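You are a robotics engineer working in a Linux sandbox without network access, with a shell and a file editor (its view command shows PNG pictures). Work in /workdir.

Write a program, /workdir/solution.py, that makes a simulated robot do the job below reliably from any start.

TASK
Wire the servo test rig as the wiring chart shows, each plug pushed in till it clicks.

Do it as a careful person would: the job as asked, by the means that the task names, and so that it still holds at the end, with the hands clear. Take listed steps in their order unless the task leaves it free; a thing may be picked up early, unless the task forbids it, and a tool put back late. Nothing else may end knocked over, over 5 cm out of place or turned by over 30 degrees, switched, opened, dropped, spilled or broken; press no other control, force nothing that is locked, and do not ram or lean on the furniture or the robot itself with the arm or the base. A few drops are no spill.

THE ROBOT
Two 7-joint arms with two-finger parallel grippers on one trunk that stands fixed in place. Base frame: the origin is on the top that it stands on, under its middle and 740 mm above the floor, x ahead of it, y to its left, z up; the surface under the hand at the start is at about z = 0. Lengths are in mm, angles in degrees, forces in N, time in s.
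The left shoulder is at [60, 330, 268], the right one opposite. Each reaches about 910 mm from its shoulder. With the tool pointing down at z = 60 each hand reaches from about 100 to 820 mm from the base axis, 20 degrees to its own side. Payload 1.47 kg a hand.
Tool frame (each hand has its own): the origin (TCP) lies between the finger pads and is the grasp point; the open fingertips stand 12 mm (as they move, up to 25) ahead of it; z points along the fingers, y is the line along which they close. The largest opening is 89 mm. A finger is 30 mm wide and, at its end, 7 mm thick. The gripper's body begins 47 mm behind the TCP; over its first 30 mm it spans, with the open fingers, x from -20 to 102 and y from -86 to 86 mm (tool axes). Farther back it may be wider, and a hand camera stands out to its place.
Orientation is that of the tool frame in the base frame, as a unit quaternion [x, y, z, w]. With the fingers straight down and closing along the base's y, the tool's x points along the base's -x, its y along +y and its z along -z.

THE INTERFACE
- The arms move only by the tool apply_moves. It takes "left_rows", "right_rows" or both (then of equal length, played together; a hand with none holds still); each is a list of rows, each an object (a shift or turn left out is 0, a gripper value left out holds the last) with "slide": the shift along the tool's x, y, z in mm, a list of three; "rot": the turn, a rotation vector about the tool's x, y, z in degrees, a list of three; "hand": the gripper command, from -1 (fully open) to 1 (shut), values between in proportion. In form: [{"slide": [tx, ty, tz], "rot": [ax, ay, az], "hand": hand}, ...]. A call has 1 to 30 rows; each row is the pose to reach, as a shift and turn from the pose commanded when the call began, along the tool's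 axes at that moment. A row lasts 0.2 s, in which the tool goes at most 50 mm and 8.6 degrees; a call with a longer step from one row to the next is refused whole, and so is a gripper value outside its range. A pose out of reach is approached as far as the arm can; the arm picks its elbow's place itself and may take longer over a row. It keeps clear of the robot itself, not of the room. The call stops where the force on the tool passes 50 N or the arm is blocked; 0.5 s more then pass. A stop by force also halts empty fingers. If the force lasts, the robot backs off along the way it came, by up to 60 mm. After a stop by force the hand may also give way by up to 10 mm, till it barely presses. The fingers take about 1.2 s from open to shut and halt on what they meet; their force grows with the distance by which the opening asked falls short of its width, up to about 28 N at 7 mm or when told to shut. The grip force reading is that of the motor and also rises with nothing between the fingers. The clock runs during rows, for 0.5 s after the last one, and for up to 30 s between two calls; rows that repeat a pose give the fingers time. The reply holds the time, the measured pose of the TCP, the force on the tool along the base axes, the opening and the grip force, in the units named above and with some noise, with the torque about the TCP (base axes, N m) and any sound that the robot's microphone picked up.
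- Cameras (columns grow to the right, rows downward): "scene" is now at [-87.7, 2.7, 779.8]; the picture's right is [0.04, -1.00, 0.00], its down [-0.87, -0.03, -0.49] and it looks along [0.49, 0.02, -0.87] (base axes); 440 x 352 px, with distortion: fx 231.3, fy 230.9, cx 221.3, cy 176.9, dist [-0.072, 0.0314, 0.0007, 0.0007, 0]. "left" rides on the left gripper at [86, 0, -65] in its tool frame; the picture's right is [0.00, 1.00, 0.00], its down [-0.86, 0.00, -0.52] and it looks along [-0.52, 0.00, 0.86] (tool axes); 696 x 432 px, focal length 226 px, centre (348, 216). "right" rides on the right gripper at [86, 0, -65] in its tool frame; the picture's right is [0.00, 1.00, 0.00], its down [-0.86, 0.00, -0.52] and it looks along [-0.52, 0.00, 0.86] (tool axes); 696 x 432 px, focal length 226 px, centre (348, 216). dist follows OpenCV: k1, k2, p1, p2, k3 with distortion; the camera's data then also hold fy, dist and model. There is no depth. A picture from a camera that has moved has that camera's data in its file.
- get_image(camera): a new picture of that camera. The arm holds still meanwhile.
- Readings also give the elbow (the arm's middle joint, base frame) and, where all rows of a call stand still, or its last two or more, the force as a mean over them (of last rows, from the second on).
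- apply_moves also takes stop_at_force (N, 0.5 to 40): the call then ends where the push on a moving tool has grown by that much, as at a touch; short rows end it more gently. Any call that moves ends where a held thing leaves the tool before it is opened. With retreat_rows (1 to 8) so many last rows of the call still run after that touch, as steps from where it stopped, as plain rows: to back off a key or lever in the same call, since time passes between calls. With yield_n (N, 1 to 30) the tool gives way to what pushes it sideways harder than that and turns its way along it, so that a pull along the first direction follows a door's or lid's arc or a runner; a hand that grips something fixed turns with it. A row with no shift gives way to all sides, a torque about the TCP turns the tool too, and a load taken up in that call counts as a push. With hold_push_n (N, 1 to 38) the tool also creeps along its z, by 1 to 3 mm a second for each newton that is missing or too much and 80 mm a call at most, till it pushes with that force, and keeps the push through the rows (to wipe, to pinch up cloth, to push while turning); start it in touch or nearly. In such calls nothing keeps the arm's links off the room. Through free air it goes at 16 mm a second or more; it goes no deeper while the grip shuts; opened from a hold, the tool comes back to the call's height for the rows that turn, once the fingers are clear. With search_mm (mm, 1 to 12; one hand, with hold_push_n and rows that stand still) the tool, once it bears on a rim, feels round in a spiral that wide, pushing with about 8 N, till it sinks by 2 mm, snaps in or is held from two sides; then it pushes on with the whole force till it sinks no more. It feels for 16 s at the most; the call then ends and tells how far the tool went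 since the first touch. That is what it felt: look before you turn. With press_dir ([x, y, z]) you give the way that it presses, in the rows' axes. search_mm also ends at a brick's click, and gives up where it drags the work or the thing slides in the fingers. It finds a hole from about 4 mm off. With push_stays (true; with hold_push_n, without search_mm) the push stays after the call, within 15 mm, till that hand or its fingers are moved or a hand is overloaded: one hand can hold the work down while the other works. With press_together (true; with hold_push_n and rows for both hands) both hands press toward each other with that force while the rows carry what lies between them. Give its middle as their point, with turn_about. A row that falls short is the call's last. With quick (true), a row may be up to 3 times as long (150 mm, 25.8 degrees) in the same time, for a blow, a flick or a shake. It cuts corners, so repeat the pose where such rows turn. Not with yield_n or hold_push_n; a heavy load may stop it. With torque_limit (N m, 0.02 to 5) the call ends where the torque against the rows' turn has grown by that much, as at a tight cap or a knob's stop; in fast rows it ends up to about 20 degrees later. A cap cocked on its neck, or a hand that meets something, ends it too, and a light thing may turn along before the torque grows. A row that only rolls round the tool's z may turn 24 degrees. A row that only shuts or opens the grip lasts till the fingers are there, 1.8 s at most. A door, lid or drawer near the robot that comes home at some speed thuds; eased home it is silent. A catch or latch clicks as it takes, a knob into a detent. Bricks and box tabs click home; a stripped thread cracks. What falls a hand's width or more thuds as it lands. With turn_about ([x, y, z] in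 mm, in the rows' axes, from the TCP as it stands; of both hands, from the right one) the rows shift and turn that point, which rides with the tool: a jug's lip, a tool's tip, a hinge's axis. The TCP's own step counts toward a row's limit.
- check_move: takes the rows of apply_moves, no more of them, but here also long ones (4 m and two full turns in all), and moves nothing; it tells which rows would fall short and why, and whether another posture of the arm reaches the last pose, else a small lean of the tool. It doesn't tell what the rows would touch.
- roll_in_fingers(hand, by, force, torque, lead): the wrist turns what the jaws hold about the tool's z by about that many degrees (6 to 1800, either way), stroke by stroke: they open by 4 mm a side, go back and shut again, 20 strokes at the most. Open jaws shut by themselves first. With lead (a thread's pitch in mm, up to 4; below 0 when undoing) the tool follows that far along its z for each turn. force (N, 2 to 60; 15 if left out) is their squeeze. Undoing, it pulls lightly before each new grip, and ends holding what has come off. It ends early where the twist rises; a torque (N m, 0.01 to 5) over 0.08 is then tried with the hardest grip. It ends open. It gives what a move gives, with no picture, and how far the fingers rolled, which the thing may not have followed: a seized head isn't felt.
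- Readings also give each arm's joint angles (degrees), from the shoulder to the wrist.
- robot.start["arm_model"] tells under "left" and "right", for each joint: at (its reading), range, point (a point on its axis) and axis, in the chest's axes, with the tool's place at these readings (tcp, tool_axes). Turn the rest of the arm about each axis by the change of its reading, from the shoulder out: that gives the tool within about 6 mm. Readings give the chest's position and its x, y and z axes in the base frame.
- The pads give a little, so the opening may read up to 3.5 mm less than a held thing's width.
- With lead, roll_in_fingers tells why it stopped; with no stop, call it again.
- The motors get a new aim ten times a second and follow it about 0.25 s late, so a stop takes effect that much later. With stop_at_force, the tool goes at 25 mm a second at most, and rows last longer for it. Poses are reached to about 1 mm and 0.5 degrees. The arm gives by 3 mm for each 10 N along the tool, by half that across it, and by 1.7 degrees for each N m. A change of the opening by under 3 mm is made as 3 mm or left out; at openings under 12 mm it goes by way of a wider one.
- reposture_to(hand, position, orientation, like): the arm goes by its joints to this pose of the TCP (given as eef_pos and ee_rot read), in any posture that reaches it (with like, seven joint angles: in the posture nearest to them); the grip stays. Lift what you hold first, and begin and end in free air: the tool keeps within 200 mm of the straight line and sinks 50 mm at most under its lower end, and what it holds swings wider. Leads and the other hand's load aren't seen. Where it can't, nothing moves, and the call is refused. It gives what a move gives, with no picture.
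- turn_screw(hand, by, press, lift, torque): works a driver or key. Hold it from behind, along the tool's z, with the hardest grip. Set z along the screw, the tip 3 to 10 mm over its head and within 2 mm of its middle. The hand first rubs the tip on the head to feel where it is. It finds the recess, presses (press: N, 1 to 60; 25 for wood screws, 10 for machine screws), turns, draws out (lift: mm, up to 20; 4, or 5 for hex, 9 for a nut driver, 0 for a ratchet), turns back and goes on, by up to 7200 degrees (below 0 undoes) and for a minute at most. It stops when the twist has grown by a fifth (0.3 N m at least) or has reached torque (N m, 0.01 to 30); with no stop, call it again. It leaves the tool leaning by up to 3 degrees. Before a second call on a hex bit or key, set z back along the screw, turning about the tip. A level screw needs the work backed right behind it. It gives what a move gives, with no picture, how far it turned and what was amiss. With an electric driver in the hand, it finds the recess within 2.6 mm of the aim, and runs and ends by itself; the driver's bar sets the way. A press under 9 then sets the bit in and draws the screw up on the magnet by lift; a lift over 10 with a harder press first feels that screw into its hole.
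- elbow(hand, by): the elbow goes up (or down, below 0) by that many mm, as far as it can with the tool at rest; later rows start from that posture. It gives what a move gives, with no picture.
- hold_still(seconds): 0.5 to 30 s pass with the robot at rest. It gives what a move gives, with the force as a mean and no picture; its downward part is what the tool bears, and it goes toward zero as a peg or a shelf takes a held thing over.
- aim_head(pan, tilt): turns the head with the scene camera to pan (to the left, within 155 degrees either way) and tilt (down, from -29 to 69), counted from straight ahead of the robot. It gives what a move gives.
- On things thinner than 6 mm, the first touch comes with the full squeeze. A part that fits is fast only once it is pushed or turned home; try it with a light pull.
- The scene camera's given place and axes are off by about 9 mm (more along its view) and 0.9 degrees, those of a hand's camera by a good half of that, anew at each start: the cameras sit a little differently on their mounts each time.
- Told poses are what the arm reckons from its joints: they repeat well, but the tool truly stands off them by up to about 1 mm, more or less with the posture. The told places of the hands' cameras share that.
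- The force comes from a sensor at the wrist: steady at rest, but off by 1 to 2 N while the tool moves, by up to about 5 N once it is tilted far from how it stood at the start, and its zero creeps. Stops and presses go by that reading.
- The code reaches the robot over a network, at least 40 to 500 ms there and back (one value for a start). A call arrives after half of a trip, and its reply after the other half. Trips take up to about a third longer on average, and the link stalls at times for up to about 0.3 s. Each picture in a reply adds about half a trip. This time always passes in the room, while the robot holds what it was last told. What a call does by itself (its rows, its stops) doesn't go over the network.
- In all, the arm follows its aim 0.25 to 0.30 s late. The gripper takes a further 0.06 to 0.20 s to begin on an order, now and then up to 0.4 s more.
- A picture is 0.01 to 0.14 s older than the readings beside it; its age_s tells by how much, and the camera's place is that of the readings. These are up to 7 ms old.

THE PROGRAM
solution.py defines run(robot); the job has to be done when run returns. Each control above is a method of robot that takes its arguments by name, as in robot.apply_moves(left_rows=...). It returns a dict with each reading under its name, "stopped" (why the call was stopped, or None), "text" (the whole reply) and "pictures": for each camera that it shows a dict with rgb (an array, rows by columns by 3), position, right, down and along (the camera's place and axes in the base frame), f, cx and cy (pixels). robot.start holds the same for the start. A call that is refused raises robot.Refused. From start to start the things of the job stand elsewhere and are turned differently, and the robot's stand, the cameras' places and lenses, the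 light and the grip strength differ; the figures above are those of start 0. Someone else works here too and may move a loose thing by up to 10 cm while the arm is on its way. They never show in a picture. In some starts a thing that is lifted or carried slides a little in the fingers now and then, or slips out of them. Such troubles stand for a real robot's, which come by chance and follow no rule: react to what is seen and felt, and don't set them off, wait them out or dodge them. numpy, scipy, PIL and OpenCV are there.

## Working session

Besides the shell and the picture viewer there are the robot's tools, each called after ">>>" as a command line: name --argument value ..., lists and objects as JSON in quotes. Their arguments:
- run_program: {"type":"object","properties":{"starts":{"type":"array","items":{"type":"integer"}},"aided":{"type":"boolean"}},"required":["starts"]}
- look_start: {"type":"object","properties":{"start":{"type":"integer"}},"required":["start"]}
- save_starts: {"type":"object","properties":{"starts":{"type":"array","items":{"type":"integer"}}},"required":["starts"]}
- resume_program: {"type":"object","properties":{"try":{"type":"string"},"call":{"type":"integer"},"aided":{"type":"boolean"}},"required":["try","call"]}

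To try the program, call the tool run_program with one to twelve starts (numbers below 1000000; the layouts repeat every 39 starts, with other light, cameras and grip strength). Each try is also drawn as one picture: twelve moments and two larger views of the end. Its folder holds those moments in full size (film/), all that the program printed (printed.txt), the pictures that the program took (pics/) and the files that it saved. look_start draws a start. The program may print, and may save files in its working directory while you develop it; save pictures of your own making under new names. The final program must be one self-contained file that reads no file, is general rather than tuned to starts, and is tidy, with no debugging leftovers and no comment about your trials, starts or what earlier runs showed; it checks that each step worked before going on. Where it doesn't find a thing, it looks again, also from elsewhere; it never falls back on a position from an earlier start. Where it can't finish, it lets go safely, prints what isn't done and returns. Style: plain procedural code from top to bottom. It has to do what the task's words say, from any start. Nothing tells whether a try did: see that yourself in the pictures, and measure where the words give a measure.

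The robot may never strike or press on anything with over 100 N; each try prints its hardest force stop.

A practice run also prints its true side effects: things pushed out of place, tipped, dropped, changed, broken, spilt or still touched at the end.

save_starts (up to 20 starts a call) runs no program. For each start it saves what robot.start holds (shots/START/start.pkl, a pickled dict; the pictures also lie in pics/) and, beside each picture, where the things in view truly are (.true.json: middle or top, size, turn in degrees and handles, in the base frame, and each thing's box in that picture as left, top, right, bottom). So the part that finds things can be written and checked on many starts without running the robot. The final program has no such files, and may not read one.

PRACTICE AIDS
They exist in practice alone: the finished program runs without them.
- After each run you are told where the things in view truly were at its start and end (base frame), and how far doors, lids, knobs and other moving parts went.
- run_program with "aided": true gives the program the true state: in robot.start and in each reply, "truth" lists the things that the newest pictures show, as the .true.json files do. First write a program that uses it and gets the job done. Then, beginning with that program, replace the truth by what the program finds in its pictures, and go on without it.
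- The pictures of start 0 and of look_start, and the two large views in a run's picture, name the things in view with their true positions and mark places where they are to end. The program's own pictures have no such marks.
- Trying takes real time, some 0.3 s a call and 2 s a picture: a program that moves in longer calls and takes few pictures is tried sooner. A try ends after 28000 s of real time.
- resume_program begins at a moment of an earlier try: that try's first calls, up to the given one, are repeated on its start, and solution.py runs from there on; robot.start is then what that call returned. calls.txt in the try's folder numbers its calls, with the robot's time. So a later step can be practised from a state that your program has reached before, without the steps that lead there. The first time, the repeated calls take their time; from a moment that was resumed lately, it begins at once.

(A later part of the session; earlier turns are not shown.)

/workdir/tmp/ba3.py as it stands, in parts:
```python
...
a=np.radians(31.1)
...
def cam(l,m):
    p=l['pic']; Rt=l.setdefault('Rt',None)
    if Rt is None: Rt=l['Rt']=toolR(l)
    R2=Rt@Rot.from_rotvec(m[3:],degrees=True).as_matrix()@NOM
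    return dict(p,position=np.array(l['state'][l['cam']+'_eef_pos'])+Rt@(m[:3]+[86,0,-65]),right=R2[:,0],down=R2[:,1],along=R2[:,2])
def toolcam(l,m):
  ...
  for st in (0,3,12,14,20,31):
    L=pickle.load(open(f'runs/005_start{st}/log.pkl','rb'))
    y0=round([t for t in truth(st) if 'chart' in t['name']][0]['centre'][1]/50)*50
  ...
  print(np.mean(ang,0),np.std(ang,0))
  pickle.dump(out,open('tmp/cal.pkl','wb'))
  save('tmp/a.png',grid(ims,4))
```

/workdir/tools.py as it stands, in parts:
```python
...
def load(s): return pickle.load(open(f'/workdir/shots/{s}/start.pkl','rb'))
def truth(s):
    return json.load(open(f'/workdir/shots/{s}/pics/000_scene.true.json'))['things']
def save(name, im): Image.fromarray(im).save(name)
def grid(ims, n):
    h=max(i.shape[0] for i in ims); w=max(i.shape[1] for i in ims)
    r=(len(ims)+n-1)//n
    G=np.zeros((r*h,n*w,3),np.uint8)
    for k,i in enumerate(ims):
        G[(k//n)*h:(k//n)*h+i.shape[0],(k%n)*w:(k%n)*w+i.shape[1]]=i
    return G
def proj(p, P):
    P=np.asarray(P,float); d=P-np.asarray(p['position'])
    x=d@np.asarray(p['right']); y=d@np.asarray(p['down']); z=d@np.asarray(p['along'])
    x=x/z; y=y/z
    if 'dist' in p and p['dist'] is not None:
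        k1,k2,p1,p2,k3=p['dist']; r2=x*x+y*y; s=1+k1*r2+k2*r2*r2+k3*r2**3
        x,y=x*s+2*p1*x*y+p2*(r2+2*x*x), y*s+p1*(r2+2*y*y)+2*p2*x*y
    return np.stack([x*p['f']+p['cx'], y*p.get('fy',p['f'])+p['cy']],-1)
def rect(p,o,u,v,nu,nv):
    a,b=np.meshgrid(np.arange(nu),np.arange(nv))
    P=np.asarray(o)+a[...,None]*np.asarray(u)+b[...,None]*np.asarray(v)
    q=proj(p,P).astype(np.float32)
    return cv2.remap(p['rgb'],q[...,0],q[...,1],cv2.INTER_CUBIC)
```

View /workdir/tmp/a.png

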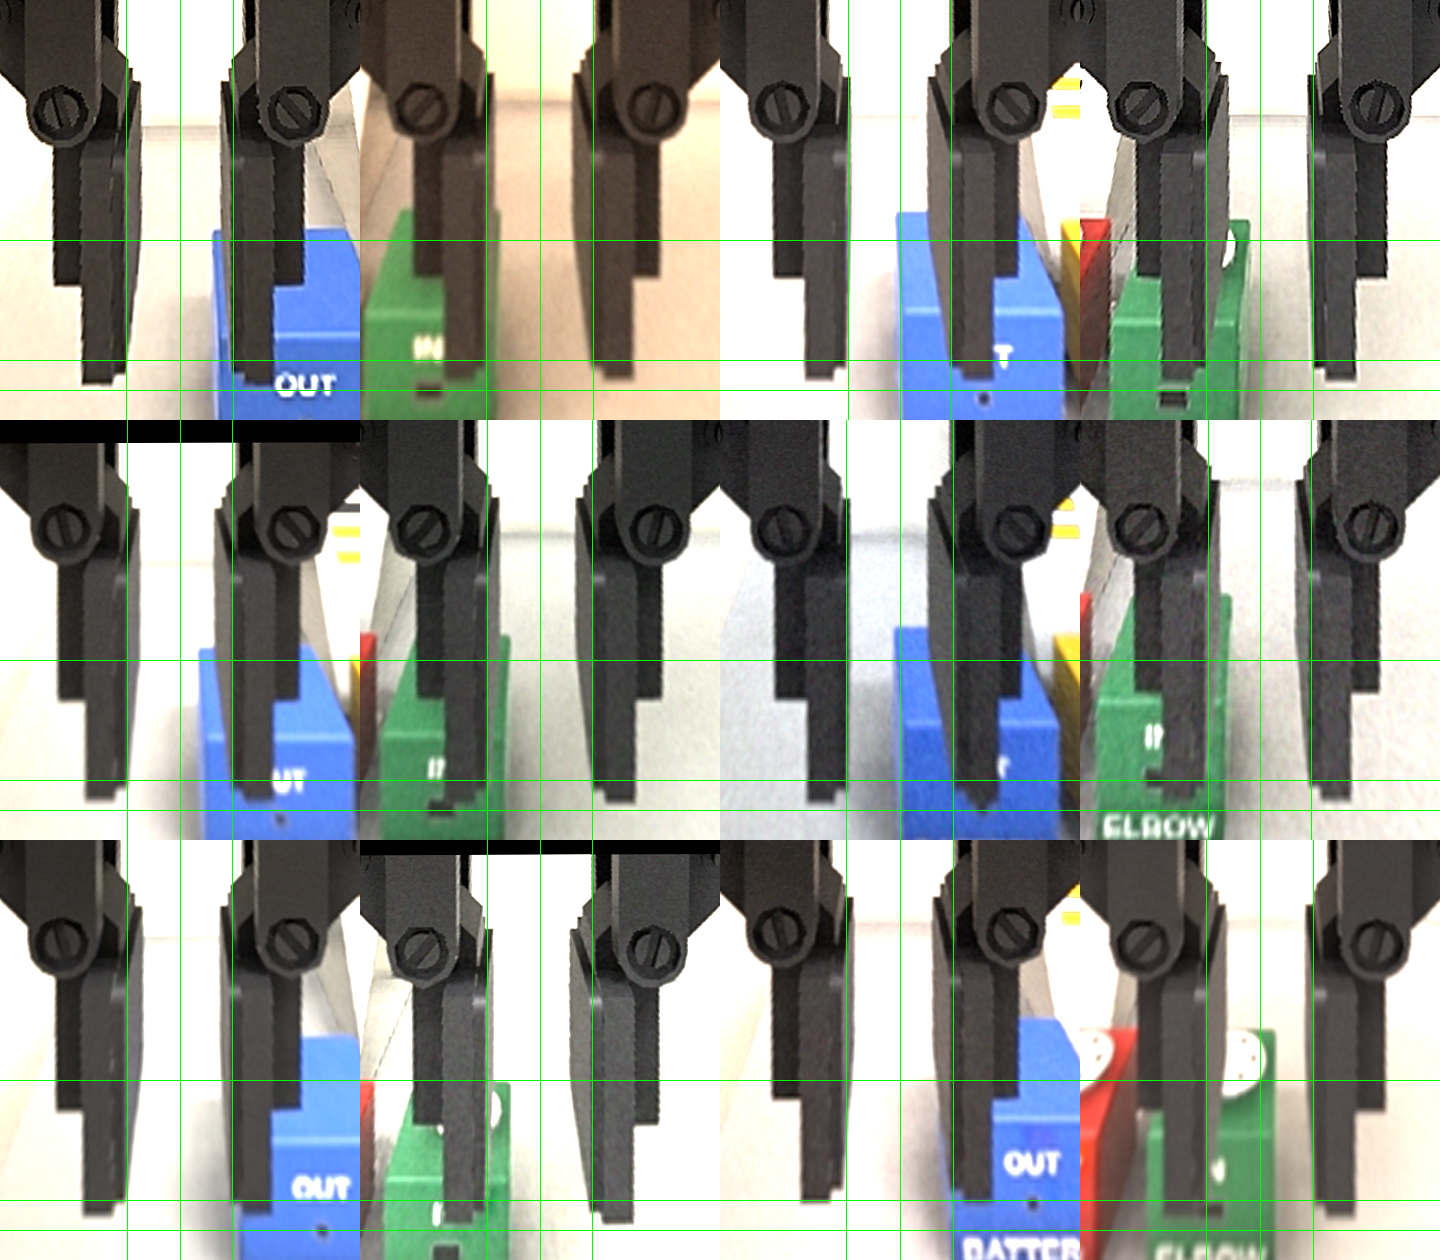

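```bash
cd /workdir; cat > tmp/pl1.py <<'E'
import sys; sys.path.insert(0,'/workdir/tmp')
from ba3 import *
C=pickle.load(open('tmp/cal.pkl','rb'))
ims={'p':[],'b':[],'c':[]}
for st in (3,12,14,20):
    L=pickle.load(open(f'runs/005_start{st}/log.pkl','rb'))
    for t in truth(st):
        if 'plug' not in t['name'] or t['tilt']!=90: continue
        c=np.array(t['centre']); a=np.radians(t['yaw']+90); u=np.array([np.cos(a),np.sin(a),0]); v=np.array([-u[1],u[0],0])
        for l in L:
            if l['tag']!='cal': continue
            p=cam(l,C[st,l['cam']][0]); d=c-p['position']
            q=proj(p,c)
            if not(60<q[0]<630 and 50<q[1]<250): continue
            sc=np.hypot(d[0],d[1])/abs(d[2])
            if np.linalg.norm(d)<190 and abs(d@v)<25:
                im=rect(p,c+u*35+v*18+[0,0,7],-v/7,-u/7,36*7,90*7)
                for k in range(-50,35,10): cv2.line(im,(0,(35-k)*7),(30,(35-k)*7),(0,255,0)); cv2.putText(im,str(k),(30,(35-k)*7),0,0.4,(0,255,0))
                for k in (-8.5,8.5): cv2.line(im,(int((18-k)*7),0),(int((18-k)*7),100),(0,255,0))
                cv2.putText(im,'%d %d %d'%(d@u,d@v,-d[2]),(5,620),0,0.6,(255,255,255))
                ims[t['name'][0]].append((np.linalg.norm(d),im))
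o=[]
for k in 'pbc':
    A=[i for _,i in sorted(ims[k],key=lambda a:a[0])][:7]; print(len(ims[k])); o+=A+[A[0]*0]*(7-len(A))
save('tmp/a.png',grid(o,7))
E
python3 tmp/pl1.py
```

```text
11
30
5
```

View /workdir/tmp/a.png

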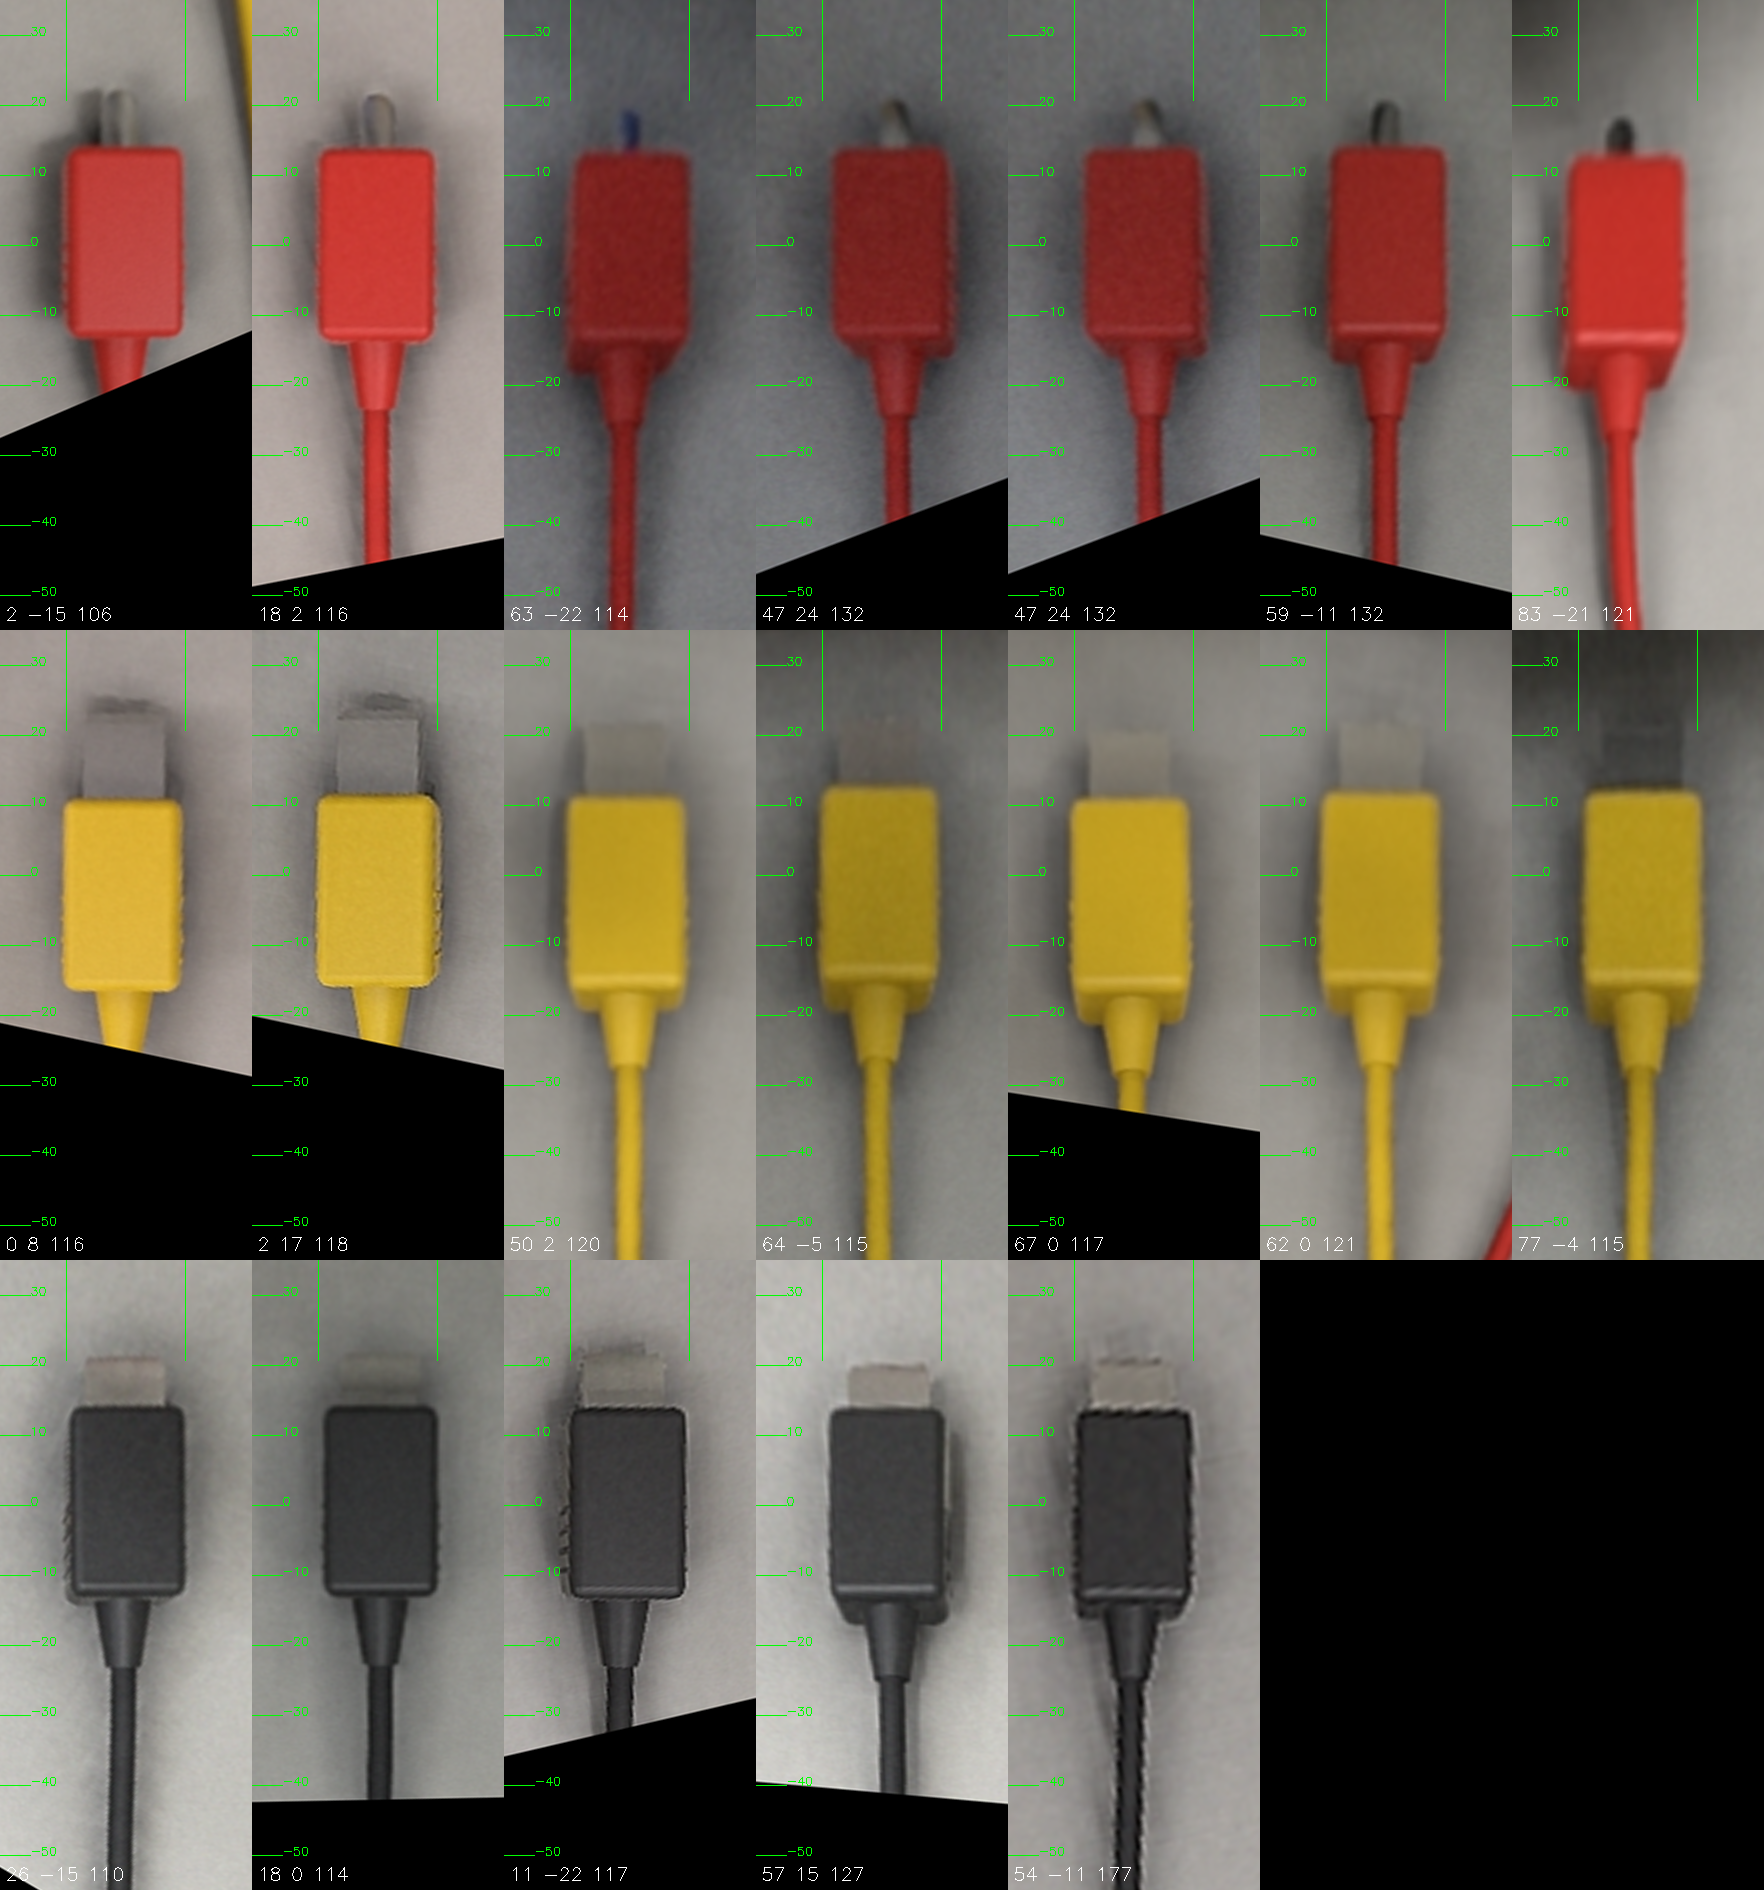

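```bash
cd /workdir; cat > base.py <<'E'
import numpy as np, cv2, pickle, time
from scipy.spatial.transform import Rotation as Rot
S={}
DOWN=np.diag([-1.,1.,-1.])
OUT=open('log.txt','w')
def say(*a): print(*a,file=OUT,flush=True)
def orient(yaw=0,pitch=0,roll=0):
    return Rot.from_euler('z',yaw,degrees=True).as_matrix()@Rot.from_euler('y',-pitch,degrees=True).as_matrix()@Rot.from_euler('x',roll,degrees=True).as_matrix()@DOWN
def note(r):
    S['r']=r
    return r
def pose(h):
    r=S['r']; return np.array(r[h+'_eef_pos'],float),Rot.from_quat(r[h+'_ee_rot']).as_matrix()
def rows_to(h,p,R,hand=None,step=45,turn=8,hold=0):
    p0,R0=pose(h)
    if R is None: R=R0
    d=R0.T@(np.asarray(p,float)-p0); w=Rot.from_matrix(R0.T@R).as_rotvec(degrees=True)
    n=int(max(1,np.ceil(np.linalg.norm(d)/step),np.ceil(np.linalg.norm(w)/turn)))
    rows=[{'slide':(d*k/n).tolist(),'rot':(w*k/n).tolist()} for k in range(1,n+1)]
    rows+= [dict(rows[-1]) for _ in range(hold)]
    if hand is not None:
        for r in rows: r['hand']=float(hand)
    return rows
STD=['time','chest','head','left_','right_','left joints','right joints']
def call(h,rows,tag='',**kw):
    r=note(S['robot'].apply_moves(**{h+'_rows':rows[:30]},**kw))
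    extra=[l for l in r['text'].split('\n') if not any(l.startswith(s) for s in STD)]
    say(tag,h,'->',r[h+'_eef_pos'],'F',r[h+'_wrist_force'],'M',r[h+'_moment'],'w',r[h+'_gripper_width'],r[h+'_grip_force'],'t',r['time'],r['stopped'] or '',extra or '')
    return r
def move(h,p,R=None,hand=None,step=45,turn=8,hold=0,**kw):
    return call(h,rows_to(h,p,R,hand,step,turn,hold),'move '+str(np.round(p,1)),**kw)
LOG=[]
def snap(h,tag=''):
    note(S['robot'].hold_still(seconds=0.5))
    r=S['robot'].get_image(camera=h)
    p=r['pictures'][h]; S['truth']=r.get('truth')
    LOG.append(dict(tag=tag,cam=h,pic=p,state={k:v for k,v in S['r'].items() if k!='pictures'},reply={k:v for k,v in r.items() if k!='pictures'}))
    return p
def dump(): pickle.dump(LOG,open('log.pkl','wb'))
E
cat > ex3.py <<'E'
SY=[278,194,146,73,23,-27,-101,-168,-212,-285]
FRONT={'p':13.7,'b':11.5,'c':14}; NOSE={'p':10.5,'b':14,'c':9.5}
def opening(w): return 1-w/44.5
def run(robot):
    S['robot']=robot; note(robot.start)
    y0=round([t for t in robot.start['truth'] if 'chart' in t['name']][0]['centre'][1]/50)*50
    park={'left':[300,y0+380,220],'right':[300,y0-380,220]}
    for h in park: move(h,park[h],orient(),hold=2)
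    # (socket, index in the plug list)
    try:
      for sock,idx in [(0,6),(1,7),(2,0),(3,1),(4,4),(6,5),(5,2),(7,3),(8,8),(9,9)]:
        snap('scene','scene')
        T=[t for t in S['truth'] if 'plug' in t['name']]
        say('=====',sock,len(T),' '.join('%s(%d,%d,%d|%d,%d)'%(t['name'][0],*t['centre'],t['yaw']+90,t['tilt']) for t in T))
        if len(T)<10: break
        t=T[idx]; k=t['name'][0]; yaw=t['yaw']+90
        h='left' if (t['centre'][1]+SY[sock]+y0)>0 else 'right'
        u=np.array([np.cos(np.radians(yaw)),np.sin(np.radians(yaw)),0])
        g=np.array(t['centre'])+u*(FRONT[k]-18); g[2]=25.5
        move(h,[g[0],g[1],150],orient(yaw),hand=opening(30))
        move(h,[g[0],g[1],70],orient(yaw),hold=2); snap(h,'above')
        move(h,g,orient(yaw),step=15,hold=2); snap(h,'down')
        call(h,[{'hand':1}],'shut'); snap(h,'shut')
        move(h,g+[0,0,45],orient(yaw),hold=1); snap(h,'lift')
        tgt=np.array([442.5-18-NOSE[k],y0+SY[sock],36+18.5])
        move(h,tgt+[-30,0,15],orient(),step=30,hold=1); snap(h,'near')
        move(h,tgt+[-3,0,0],orient(),step=15,hold=2); snap(h,'pre')
        call(h,[{}]*5,'search',hold_push_n=22,search_mm=4,press_dir=[-1,0,0]); snap(h,'in')
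        call(h,[{'hand':opening(28)}],'open')
        p,R=pose(h)
        move(h,p+[-5,0,40],orient(),hold=1); snap(h,'out')
        move(h,[380,p[1],150],orient())
        move(h,park[h],orient())
      snap('scene','scene')
      T=[t for t in S['truth'] if 'plug' in t['name']]
      say('=====',sock,len(T),' '.join('%s(%d,%d,%d|%d,%d)'%(t['name'][0],*t['centre'],t['yaw']+90,t['tilt']) for t in T))
    finally:
      dump()
E
cat base.py ex3.py > solution.py
```

```text
(no output)
```

>>> run_program --starts '[0]' --aided true

```text
start 0: the program ran to its end; ended at 370 s after 304 calls; force stops 1, the hardest at 53 N; side effects: none; picture: runs/006_start0/film.png
truly, at the start (base frame, mm): power lead middle [257.0, 71.0, 3.0]; power plug middle [363.0, 88.0, 7.0], turned -103.0 degrees; power plug middle [345.0, 10.0, 7.0], turned -103.0 degrees; bus lead middle [233.0, 224.0, 4.0]; bus plug middle [343.0, 212.0, 8.0], turned -119.0 degrees; bus plug middle [301.0, 143.0, 7.0], turned -117.0 degrees; camera lead middle [216.0, -237.0, 3.0]; camera plug middle [291.0, -160.0, 7.0], turned -66.0 degrees; camera plug middle [323.0, -234.0, 7.0], turned -66.0 degrees; power lead middle [228.0, 240.0, 5.0]; power plug middle [262.0, 333.0, 7.0], turned -50.0 degrees; power plug middle [344.0, 275.0, 7.0], turned -60.0 degrees; bus lead middle [290.0, -72.0, 3.0]; bus plug middle [394.0, -42.0, 7.0], turned -96.0 degrees; bus plug middle [387.0, -122.0, 7.0], turned -96.0 degrees; wiring chart middle [625.0, 50.0, 133.0], turned -90.0 degrees
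truly, at the end (base frame, mm): power lead middle [306.0, 149.0, 50.0]; power plug middle [425.0, 195.0, 36.0], turned -86.0 degrees; power plug middle [270.0, 50.0, 13.0], turned -37.0 degrees; bus lead middle [337.0, -7.0, 11.0]; bus plug middle [403.0, 124.0, 8.0], turned -73.0 degrees; bus plug middle [427.0, -120.0, 35.0], turned -84.0 degrees; camera lead middle [359.0, -138.0, 11.0]; camera plug middle [420.0, 2.0, 9.0], turned -57.0 degrees; camera plug middle [430.0, -219.0, 9.0], turned -114.0 degrees; power lead middle [344.0, 210.0, 19.0]; power plug middle [428.0, 328.0, 36.0], turned -89.0 degrees; power plug middle [398.0, 149.0, 7.0], turned -36.0 degrees; bus lead middle [323.0, -90.0, 7.0]; bus plug middle [393.0, -166.0, 8.0], turned -140.0 degrees; bus plug middle [399.0, -127.0, 7.0], turned -96.0 degrees; spare wheel middle [360.0, -720.0, 13.0], turned 40.0 degrees
```

```bash
cd /workdir; grep -E "=====|search|shut|stopped" runs/006_start0/log.txt | cut -c1-520
```

```text
===== 0 10 p(363,88,7|-13,90) p(345,10,7|-13,90) b(343,212,8|-29,87) b(301,143,7|-27,90) c(291,-160,7|24,90) c(323,-234,7|24,90) p(262,333,7|40,90) p(344,275,7|30,90) b(394,-42,7|-6,90) b(387,-122,7|-6,90)
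shut left -> [259.4, 330.7, 25.6] F [0.1, -0.1, 0.1] M [0.0, 0.02, 0.0] w 16.8 28.0 t 14.1  
search left -> [425.7, 328.1, 55.9] F [-0.8, 0.4, 0.4] M [-0.03, 0.0, 0.01] w 16.8 27.6 t 27.6 stopped in row 5 (left hand): it sank and bears again, or is held from two sides; the commanded pose is now the measured one ['the left tool went since the first touch: [8.3, -0.1, 1.1]', 'heard: snap', 'stopped in row 5 (left hand): it sank and bears again, or is held from two sides; the commanded pose is now the measured one']
===== 1 10 p(363,88,7|-13,90) p(345,10,7|-13,90) b(343,217,7|-37,88) b(301,143,7|-27,90) c(291,-160,7|24,90) c(323,-234,7|24,90) p(428,328,37|0,87) p(358,246,7|-4,90) b(394,-42,7|-6,90) b(387,-122,7|-6,90)
shut left -> [354.7, 245.8, 27.1] F [0.0, 0.0, 1.5] M [0.01, 0.02, 0.01] w 21.6 22.3 t 44.8 stopped in row 1 (left hand): the held thing left the tool; the commanded pose is now the measured one ['stopped in row 1 (left hand): the held thing left the tool; the commanded pose is now the measured one']
search left -> [426.2, 246.0, 52.1] F [-7.3, -3.0, 0.6] M [0.06, -0.09, -0.03] w 0.0 22.8 t 71.9  ['the left tool went since the first touch: [0.0, 1.8, -1.1]']
===== 2 10 p(363,88,7|-13,90) p(345,10,7|-13,90) b(344,219,8|-37,88) b(301,143,7|-29,90) c(291,-160,7|24,90) c(323,-234,7|24,90) p(428,328,37|0,88) p(358,242,7|-9,90) b(394,-42,7|-6,90) b(387,-122,7|-6,90)
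shut left -> [358.6, 88.6, 26.1] F [0.1, 0.0, 0.1] M [-0.03, 0.01, 0.0] w 17.2 27.6 t 90.2  
search left -> [425.3, 196.2, 56.5] F [-2.0, 0.2, 0.1] M [-0.06, -0.06, 0.03] w 16.8 28.0 t 103.4 stopped in row 5 (left hand): it sank and bears again, or is held from two sides; the commanded pose is now the measured one ['the left tool went since the first touch: [10.2, 0.1, 1.8]', 'heard: snap', 'stopped in row 5 (left hand): it sank and bears again, or is held from two sides; the commanded pose is now the measured one']
===== 3 10 p(428,196,37|0,87) p(349,15,7|-49,90) b(345,219,8|-37,88) b(301,143,7|-30,90) c(291,-160,7|24,90) c(323,-234,7|24,90) p(428,328,37|0,88) p(358,239,7|-12,90) b(394,-42,7|-6,90) b(387,-122,7|-6,90)
shut left -> [346.0, 18.5, 25.5] F [0.0, 0.0, 0.3] M [-0.04, 0.01, 0.0] w 17.2 27.6 t 122.3  
search left -> [424.7, 123.3, 55.4] F [-1.5, -0.4, -0.7] M [-0.03, 0.03, 0.0] w 16.8 27.9 t 135.9 stopped in row 5 (left hand): it sank and bears again, or is held from two sides; the commanded pose is now the measured one ['the left tool went since the first touch: [10.0, -0.1, 1.4]', 'heard: snap', 'stopped in row 5 (left hand): it sank and bears again, or is held from two sides; the commanded pose is now the measured one']
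===== 4 10 p(428,196,37|0,87) p(428,123,37|0,87) b(345,219,8|-37,88) b(301,143,7|-31,90) c(291,-160,7|24,90) c(323,-234,7|24,90) p(428,328,37|0,88) p(358,239,7|-12,90) b(394,-42,7|-6,90) b(387,-122,7|-6,90)
shut right -> [287.7, -161.6, 25.5] F [-0.1, 0.3, -0.2] M [-0.04, -0.02, -0.01] w 17.2 27.7 t 153.8  
search right -> [426.0, 73.3, 55.6] F [-0.9, -0.3, 0.3] M [0.03, -0.03, -0.02] w 17.2 28.2 t 170.7 stopped in row 5 (right hand): it sank and bears again, or is held from two sides; the commanded pose is now the measured one ['the right tool went since the first touch: [7.7, -0.2, 1.0]', 'heard: snap', 'stopped in row 5 (right hand): it sank and bears again, or is held from two sides; the commanded pose is now the measured one']
===== 6 10 p(428,196,37|0,87) p(428,123,37|0,87) b(345,219,8|-37,88) b(301,143,7|-31,90) c(428,73,37|0,88) c(317,-158,7|-72,90) p(428,328,37|0,88) p(358,239,7|-12,90) b(394,-42,7|-6,90) b(387,-122,7|-6,90)
shut right -> [316.2, -153.5, 25.6] F [-0.2, 0.0, 0.0] M [0.02, -0.02, -0.01] w 16.8 27.7 t 191.7  
search right -> [425.4, -50.8, 56.0] F [-1.2, -0.2, -0.2] M [0.02, -0.06, -0.03] w 17.2 28.0 t 206.8 stopped in row 5 (right hand): it sank and bears again, or is held from two sides; the commanded pose is now the measured one ['the right tool went since the first touch: [7.6, 0.2, 1.4]', 'heard: snap', 'stopped in row 5 (right hand): it sank and bears again, or is held from two sides; the commanded pose is now the measured one']
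===== 5 10 p(428,196,37|0,87) p(428,123,37|0,87) b(345,219,8|-37,88) b(301,143,7|-31,90) c(428,73,36|0,89) c(428,-51,37|0,88) p(428,328,37|0,88) p(358,239,7|-12,90) b(394,-42,7|-6,90) b(387,-122,7|-6,90)
shut left -> [340.6, 222.3, 29.6] F [-0.8, 0.4, 4.7] M [-0.03, 0.09, -0.01] w 19.6 22.8 t 225.3 stopped in row 1 (left hand): the held thing left the tool; the commanded pose is now the measured one ['stopped in row 1 (left hand): the held thing left the tool; the commanded pose is now the measured one']
search left -> [426.7, 22.7, 53.8] F [-8.2, 3.1, 3.4] M [-0.09, -0.16, 0.06] w 0.0 22.7 t 248.0  
===== 7 10 p(428,196,35|0,94) p(428,123,37|0,87) b(348,222,7|-33,88) b(301,143,7|-32,90) c(428,73,36|0,89) c(428,-51,37|0,88) p(428,328,37|0,88) p(361,239,7|-12,90) b(394,-42,7|-6,90) b(387,-122,7|-6,90)
shut left -> [294.9, 143.7, 28.3] F [-3.2, -2.5, 9.7] M [-0.27, 0.25, 0.0] w 17.2 28.5 t 267.6  
search left -> [426.4, -117.3, 56.9] F [-0.8, 0.0, 0.1] M [-0.04, 0.01, 0.04] w 16.8 28.2 t 282.5 stopped in row 5 (left hand): it sank and bears again, or is held from two sides; the commanded pose is now the measured one ['left hand out of reach, approached as far as the arm can: row 5 (row 5: joint 1 at its end (1 is at the shoulder); short by 0.0 mm and 0.0 degrees)', 'the left tool went since the first touch: [11.0, 0.4, 1.5]', 'heard: snap', 'stopped in row 5 (left hand): it sank and bears again, or is held f
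===== 8 10 p(425,195,36|4,90) p(270,50,13|53,60) b(408,146,8|22,86) b(430,-118,36|-1,91) c(428,72,36|1,90) c(428,-51,37|0,88) p(428,328,37|0,88) p(401,169,7|56,90) b(394,-42,7|-6,90) b(387,-122,7|-6,90)
shut right -> [387.2, -41.1, 25.6] F [-0.1, -1.2, -0.2] M [0.1, 0.02, -0.02] w 16.8 27.8 t 302.5  
search right -> [415.3, -162.4, 56.6] F [-9.7, 0.7, 0.8] M [0.0, 0.12, 0.06] w 16.8 28.2 t 329.4  ['the right tool went since the first touch: [3.0, -0.2, 2.5]']
===== 9 10 p(425,195,36|4,90) p(270,50,13|53,60) b(400,123,8|16,86) b(430,-117,36|-2,91) c(428,72,36|2,90) c(417,-157,14|-16,56) p(428,328,37|1,89) p(395,147,7|51,90) b(399,-180,9|-49,80) b(395,-138,7|-9,90)
shut right -> [390.8, -132.1, 31.0] F [0.4, 5.5, 9.0] M [0.04, -0.03, 0.01] w 21.6 22.3 t 348.3  
search right -> [411.0, -232.4, 56.2] F [-8.9, -1.1, -1.2] M [-0.01, 0.15, 0.18] w 12.4 27.9 t 361.4 stopped in row 5 (right hand): the force on the tool passed its limit at 53 N (the readings are from after the stop); the commanded pose is now the measured one ['the right tool went since the first touch: [3.0, 2.7, 2.7]', 'stops so far: 1, the hardest at 53 N', 'stopped in row 5 (right hand): the force on the tool passed its limit at 53 N (the readings are from after the stop); the commanded pose is now the measur
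===== 9 10 p(425,195,36|4,90) p(270,50,13|53,60) b(403,124,8|17,85) b(427,-120,35|6,92) c(420,2,9|33,82) c(430,-219,9|-24,89) p(428,328,36|1,89) p(398,149,7|54,90) b(393,-166,8|-50,86) b(399,-127,7|-6,90)
```

View /workdir/runs/006_start0/film.png

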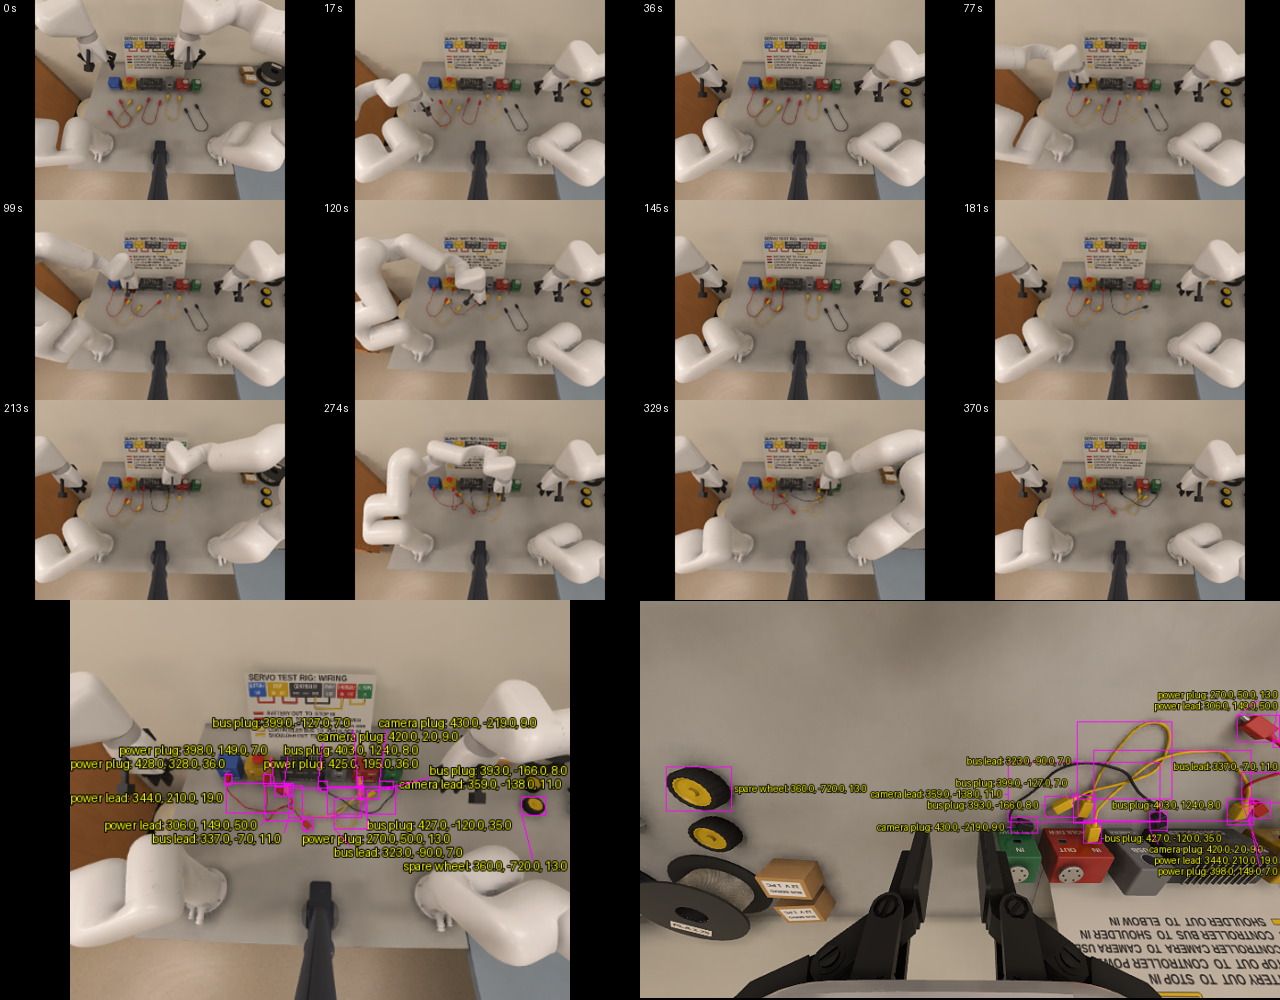

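```bash
cd /workdir; cat > sheet.py <<'E'
import sys
from tools import *
run=sys.argv[1]; sel=eval(sys.argv[2]); n=int(sys.argv[3]); sc=float(sys.argv[4]) if len(sys.argv)>4 else 1
L=pickle.load(open(f'runs/{run}/log.pkl','rb'))
ims=[]
for i,l in enumerate(L):
    if (callable(sel) and not sel(i,l)) or (not callable(sel) and i not in sel): continue
    im=l['pic']['rgb']
    if l['cam']!='scene': im=im[::-1,::-1]
    if len(sys.argv)>5: im=im[eval('np.s_['+sys.argv[5]+']')]
    im=cv2.resize(im,None,fx=sc,fy=sc,interpolation=cv2.INTER_CUBIC if sc>1 else cv2.INTER_AREA).copy()
    cv2.putText(im,'%d %s'%(i,l['tag']),(5,im.shape[0]-8),0,0.6,(0,255,0),2); ims.append(im)
save('tmp/a.png',grid(ims,n))
E
python3 sheet.py 006_start0 "[1,2,4,5,6,7,10,11,12,55,56,57,64,65,66,68,70,71]" 3 0.9
```

```text
(no output)
```

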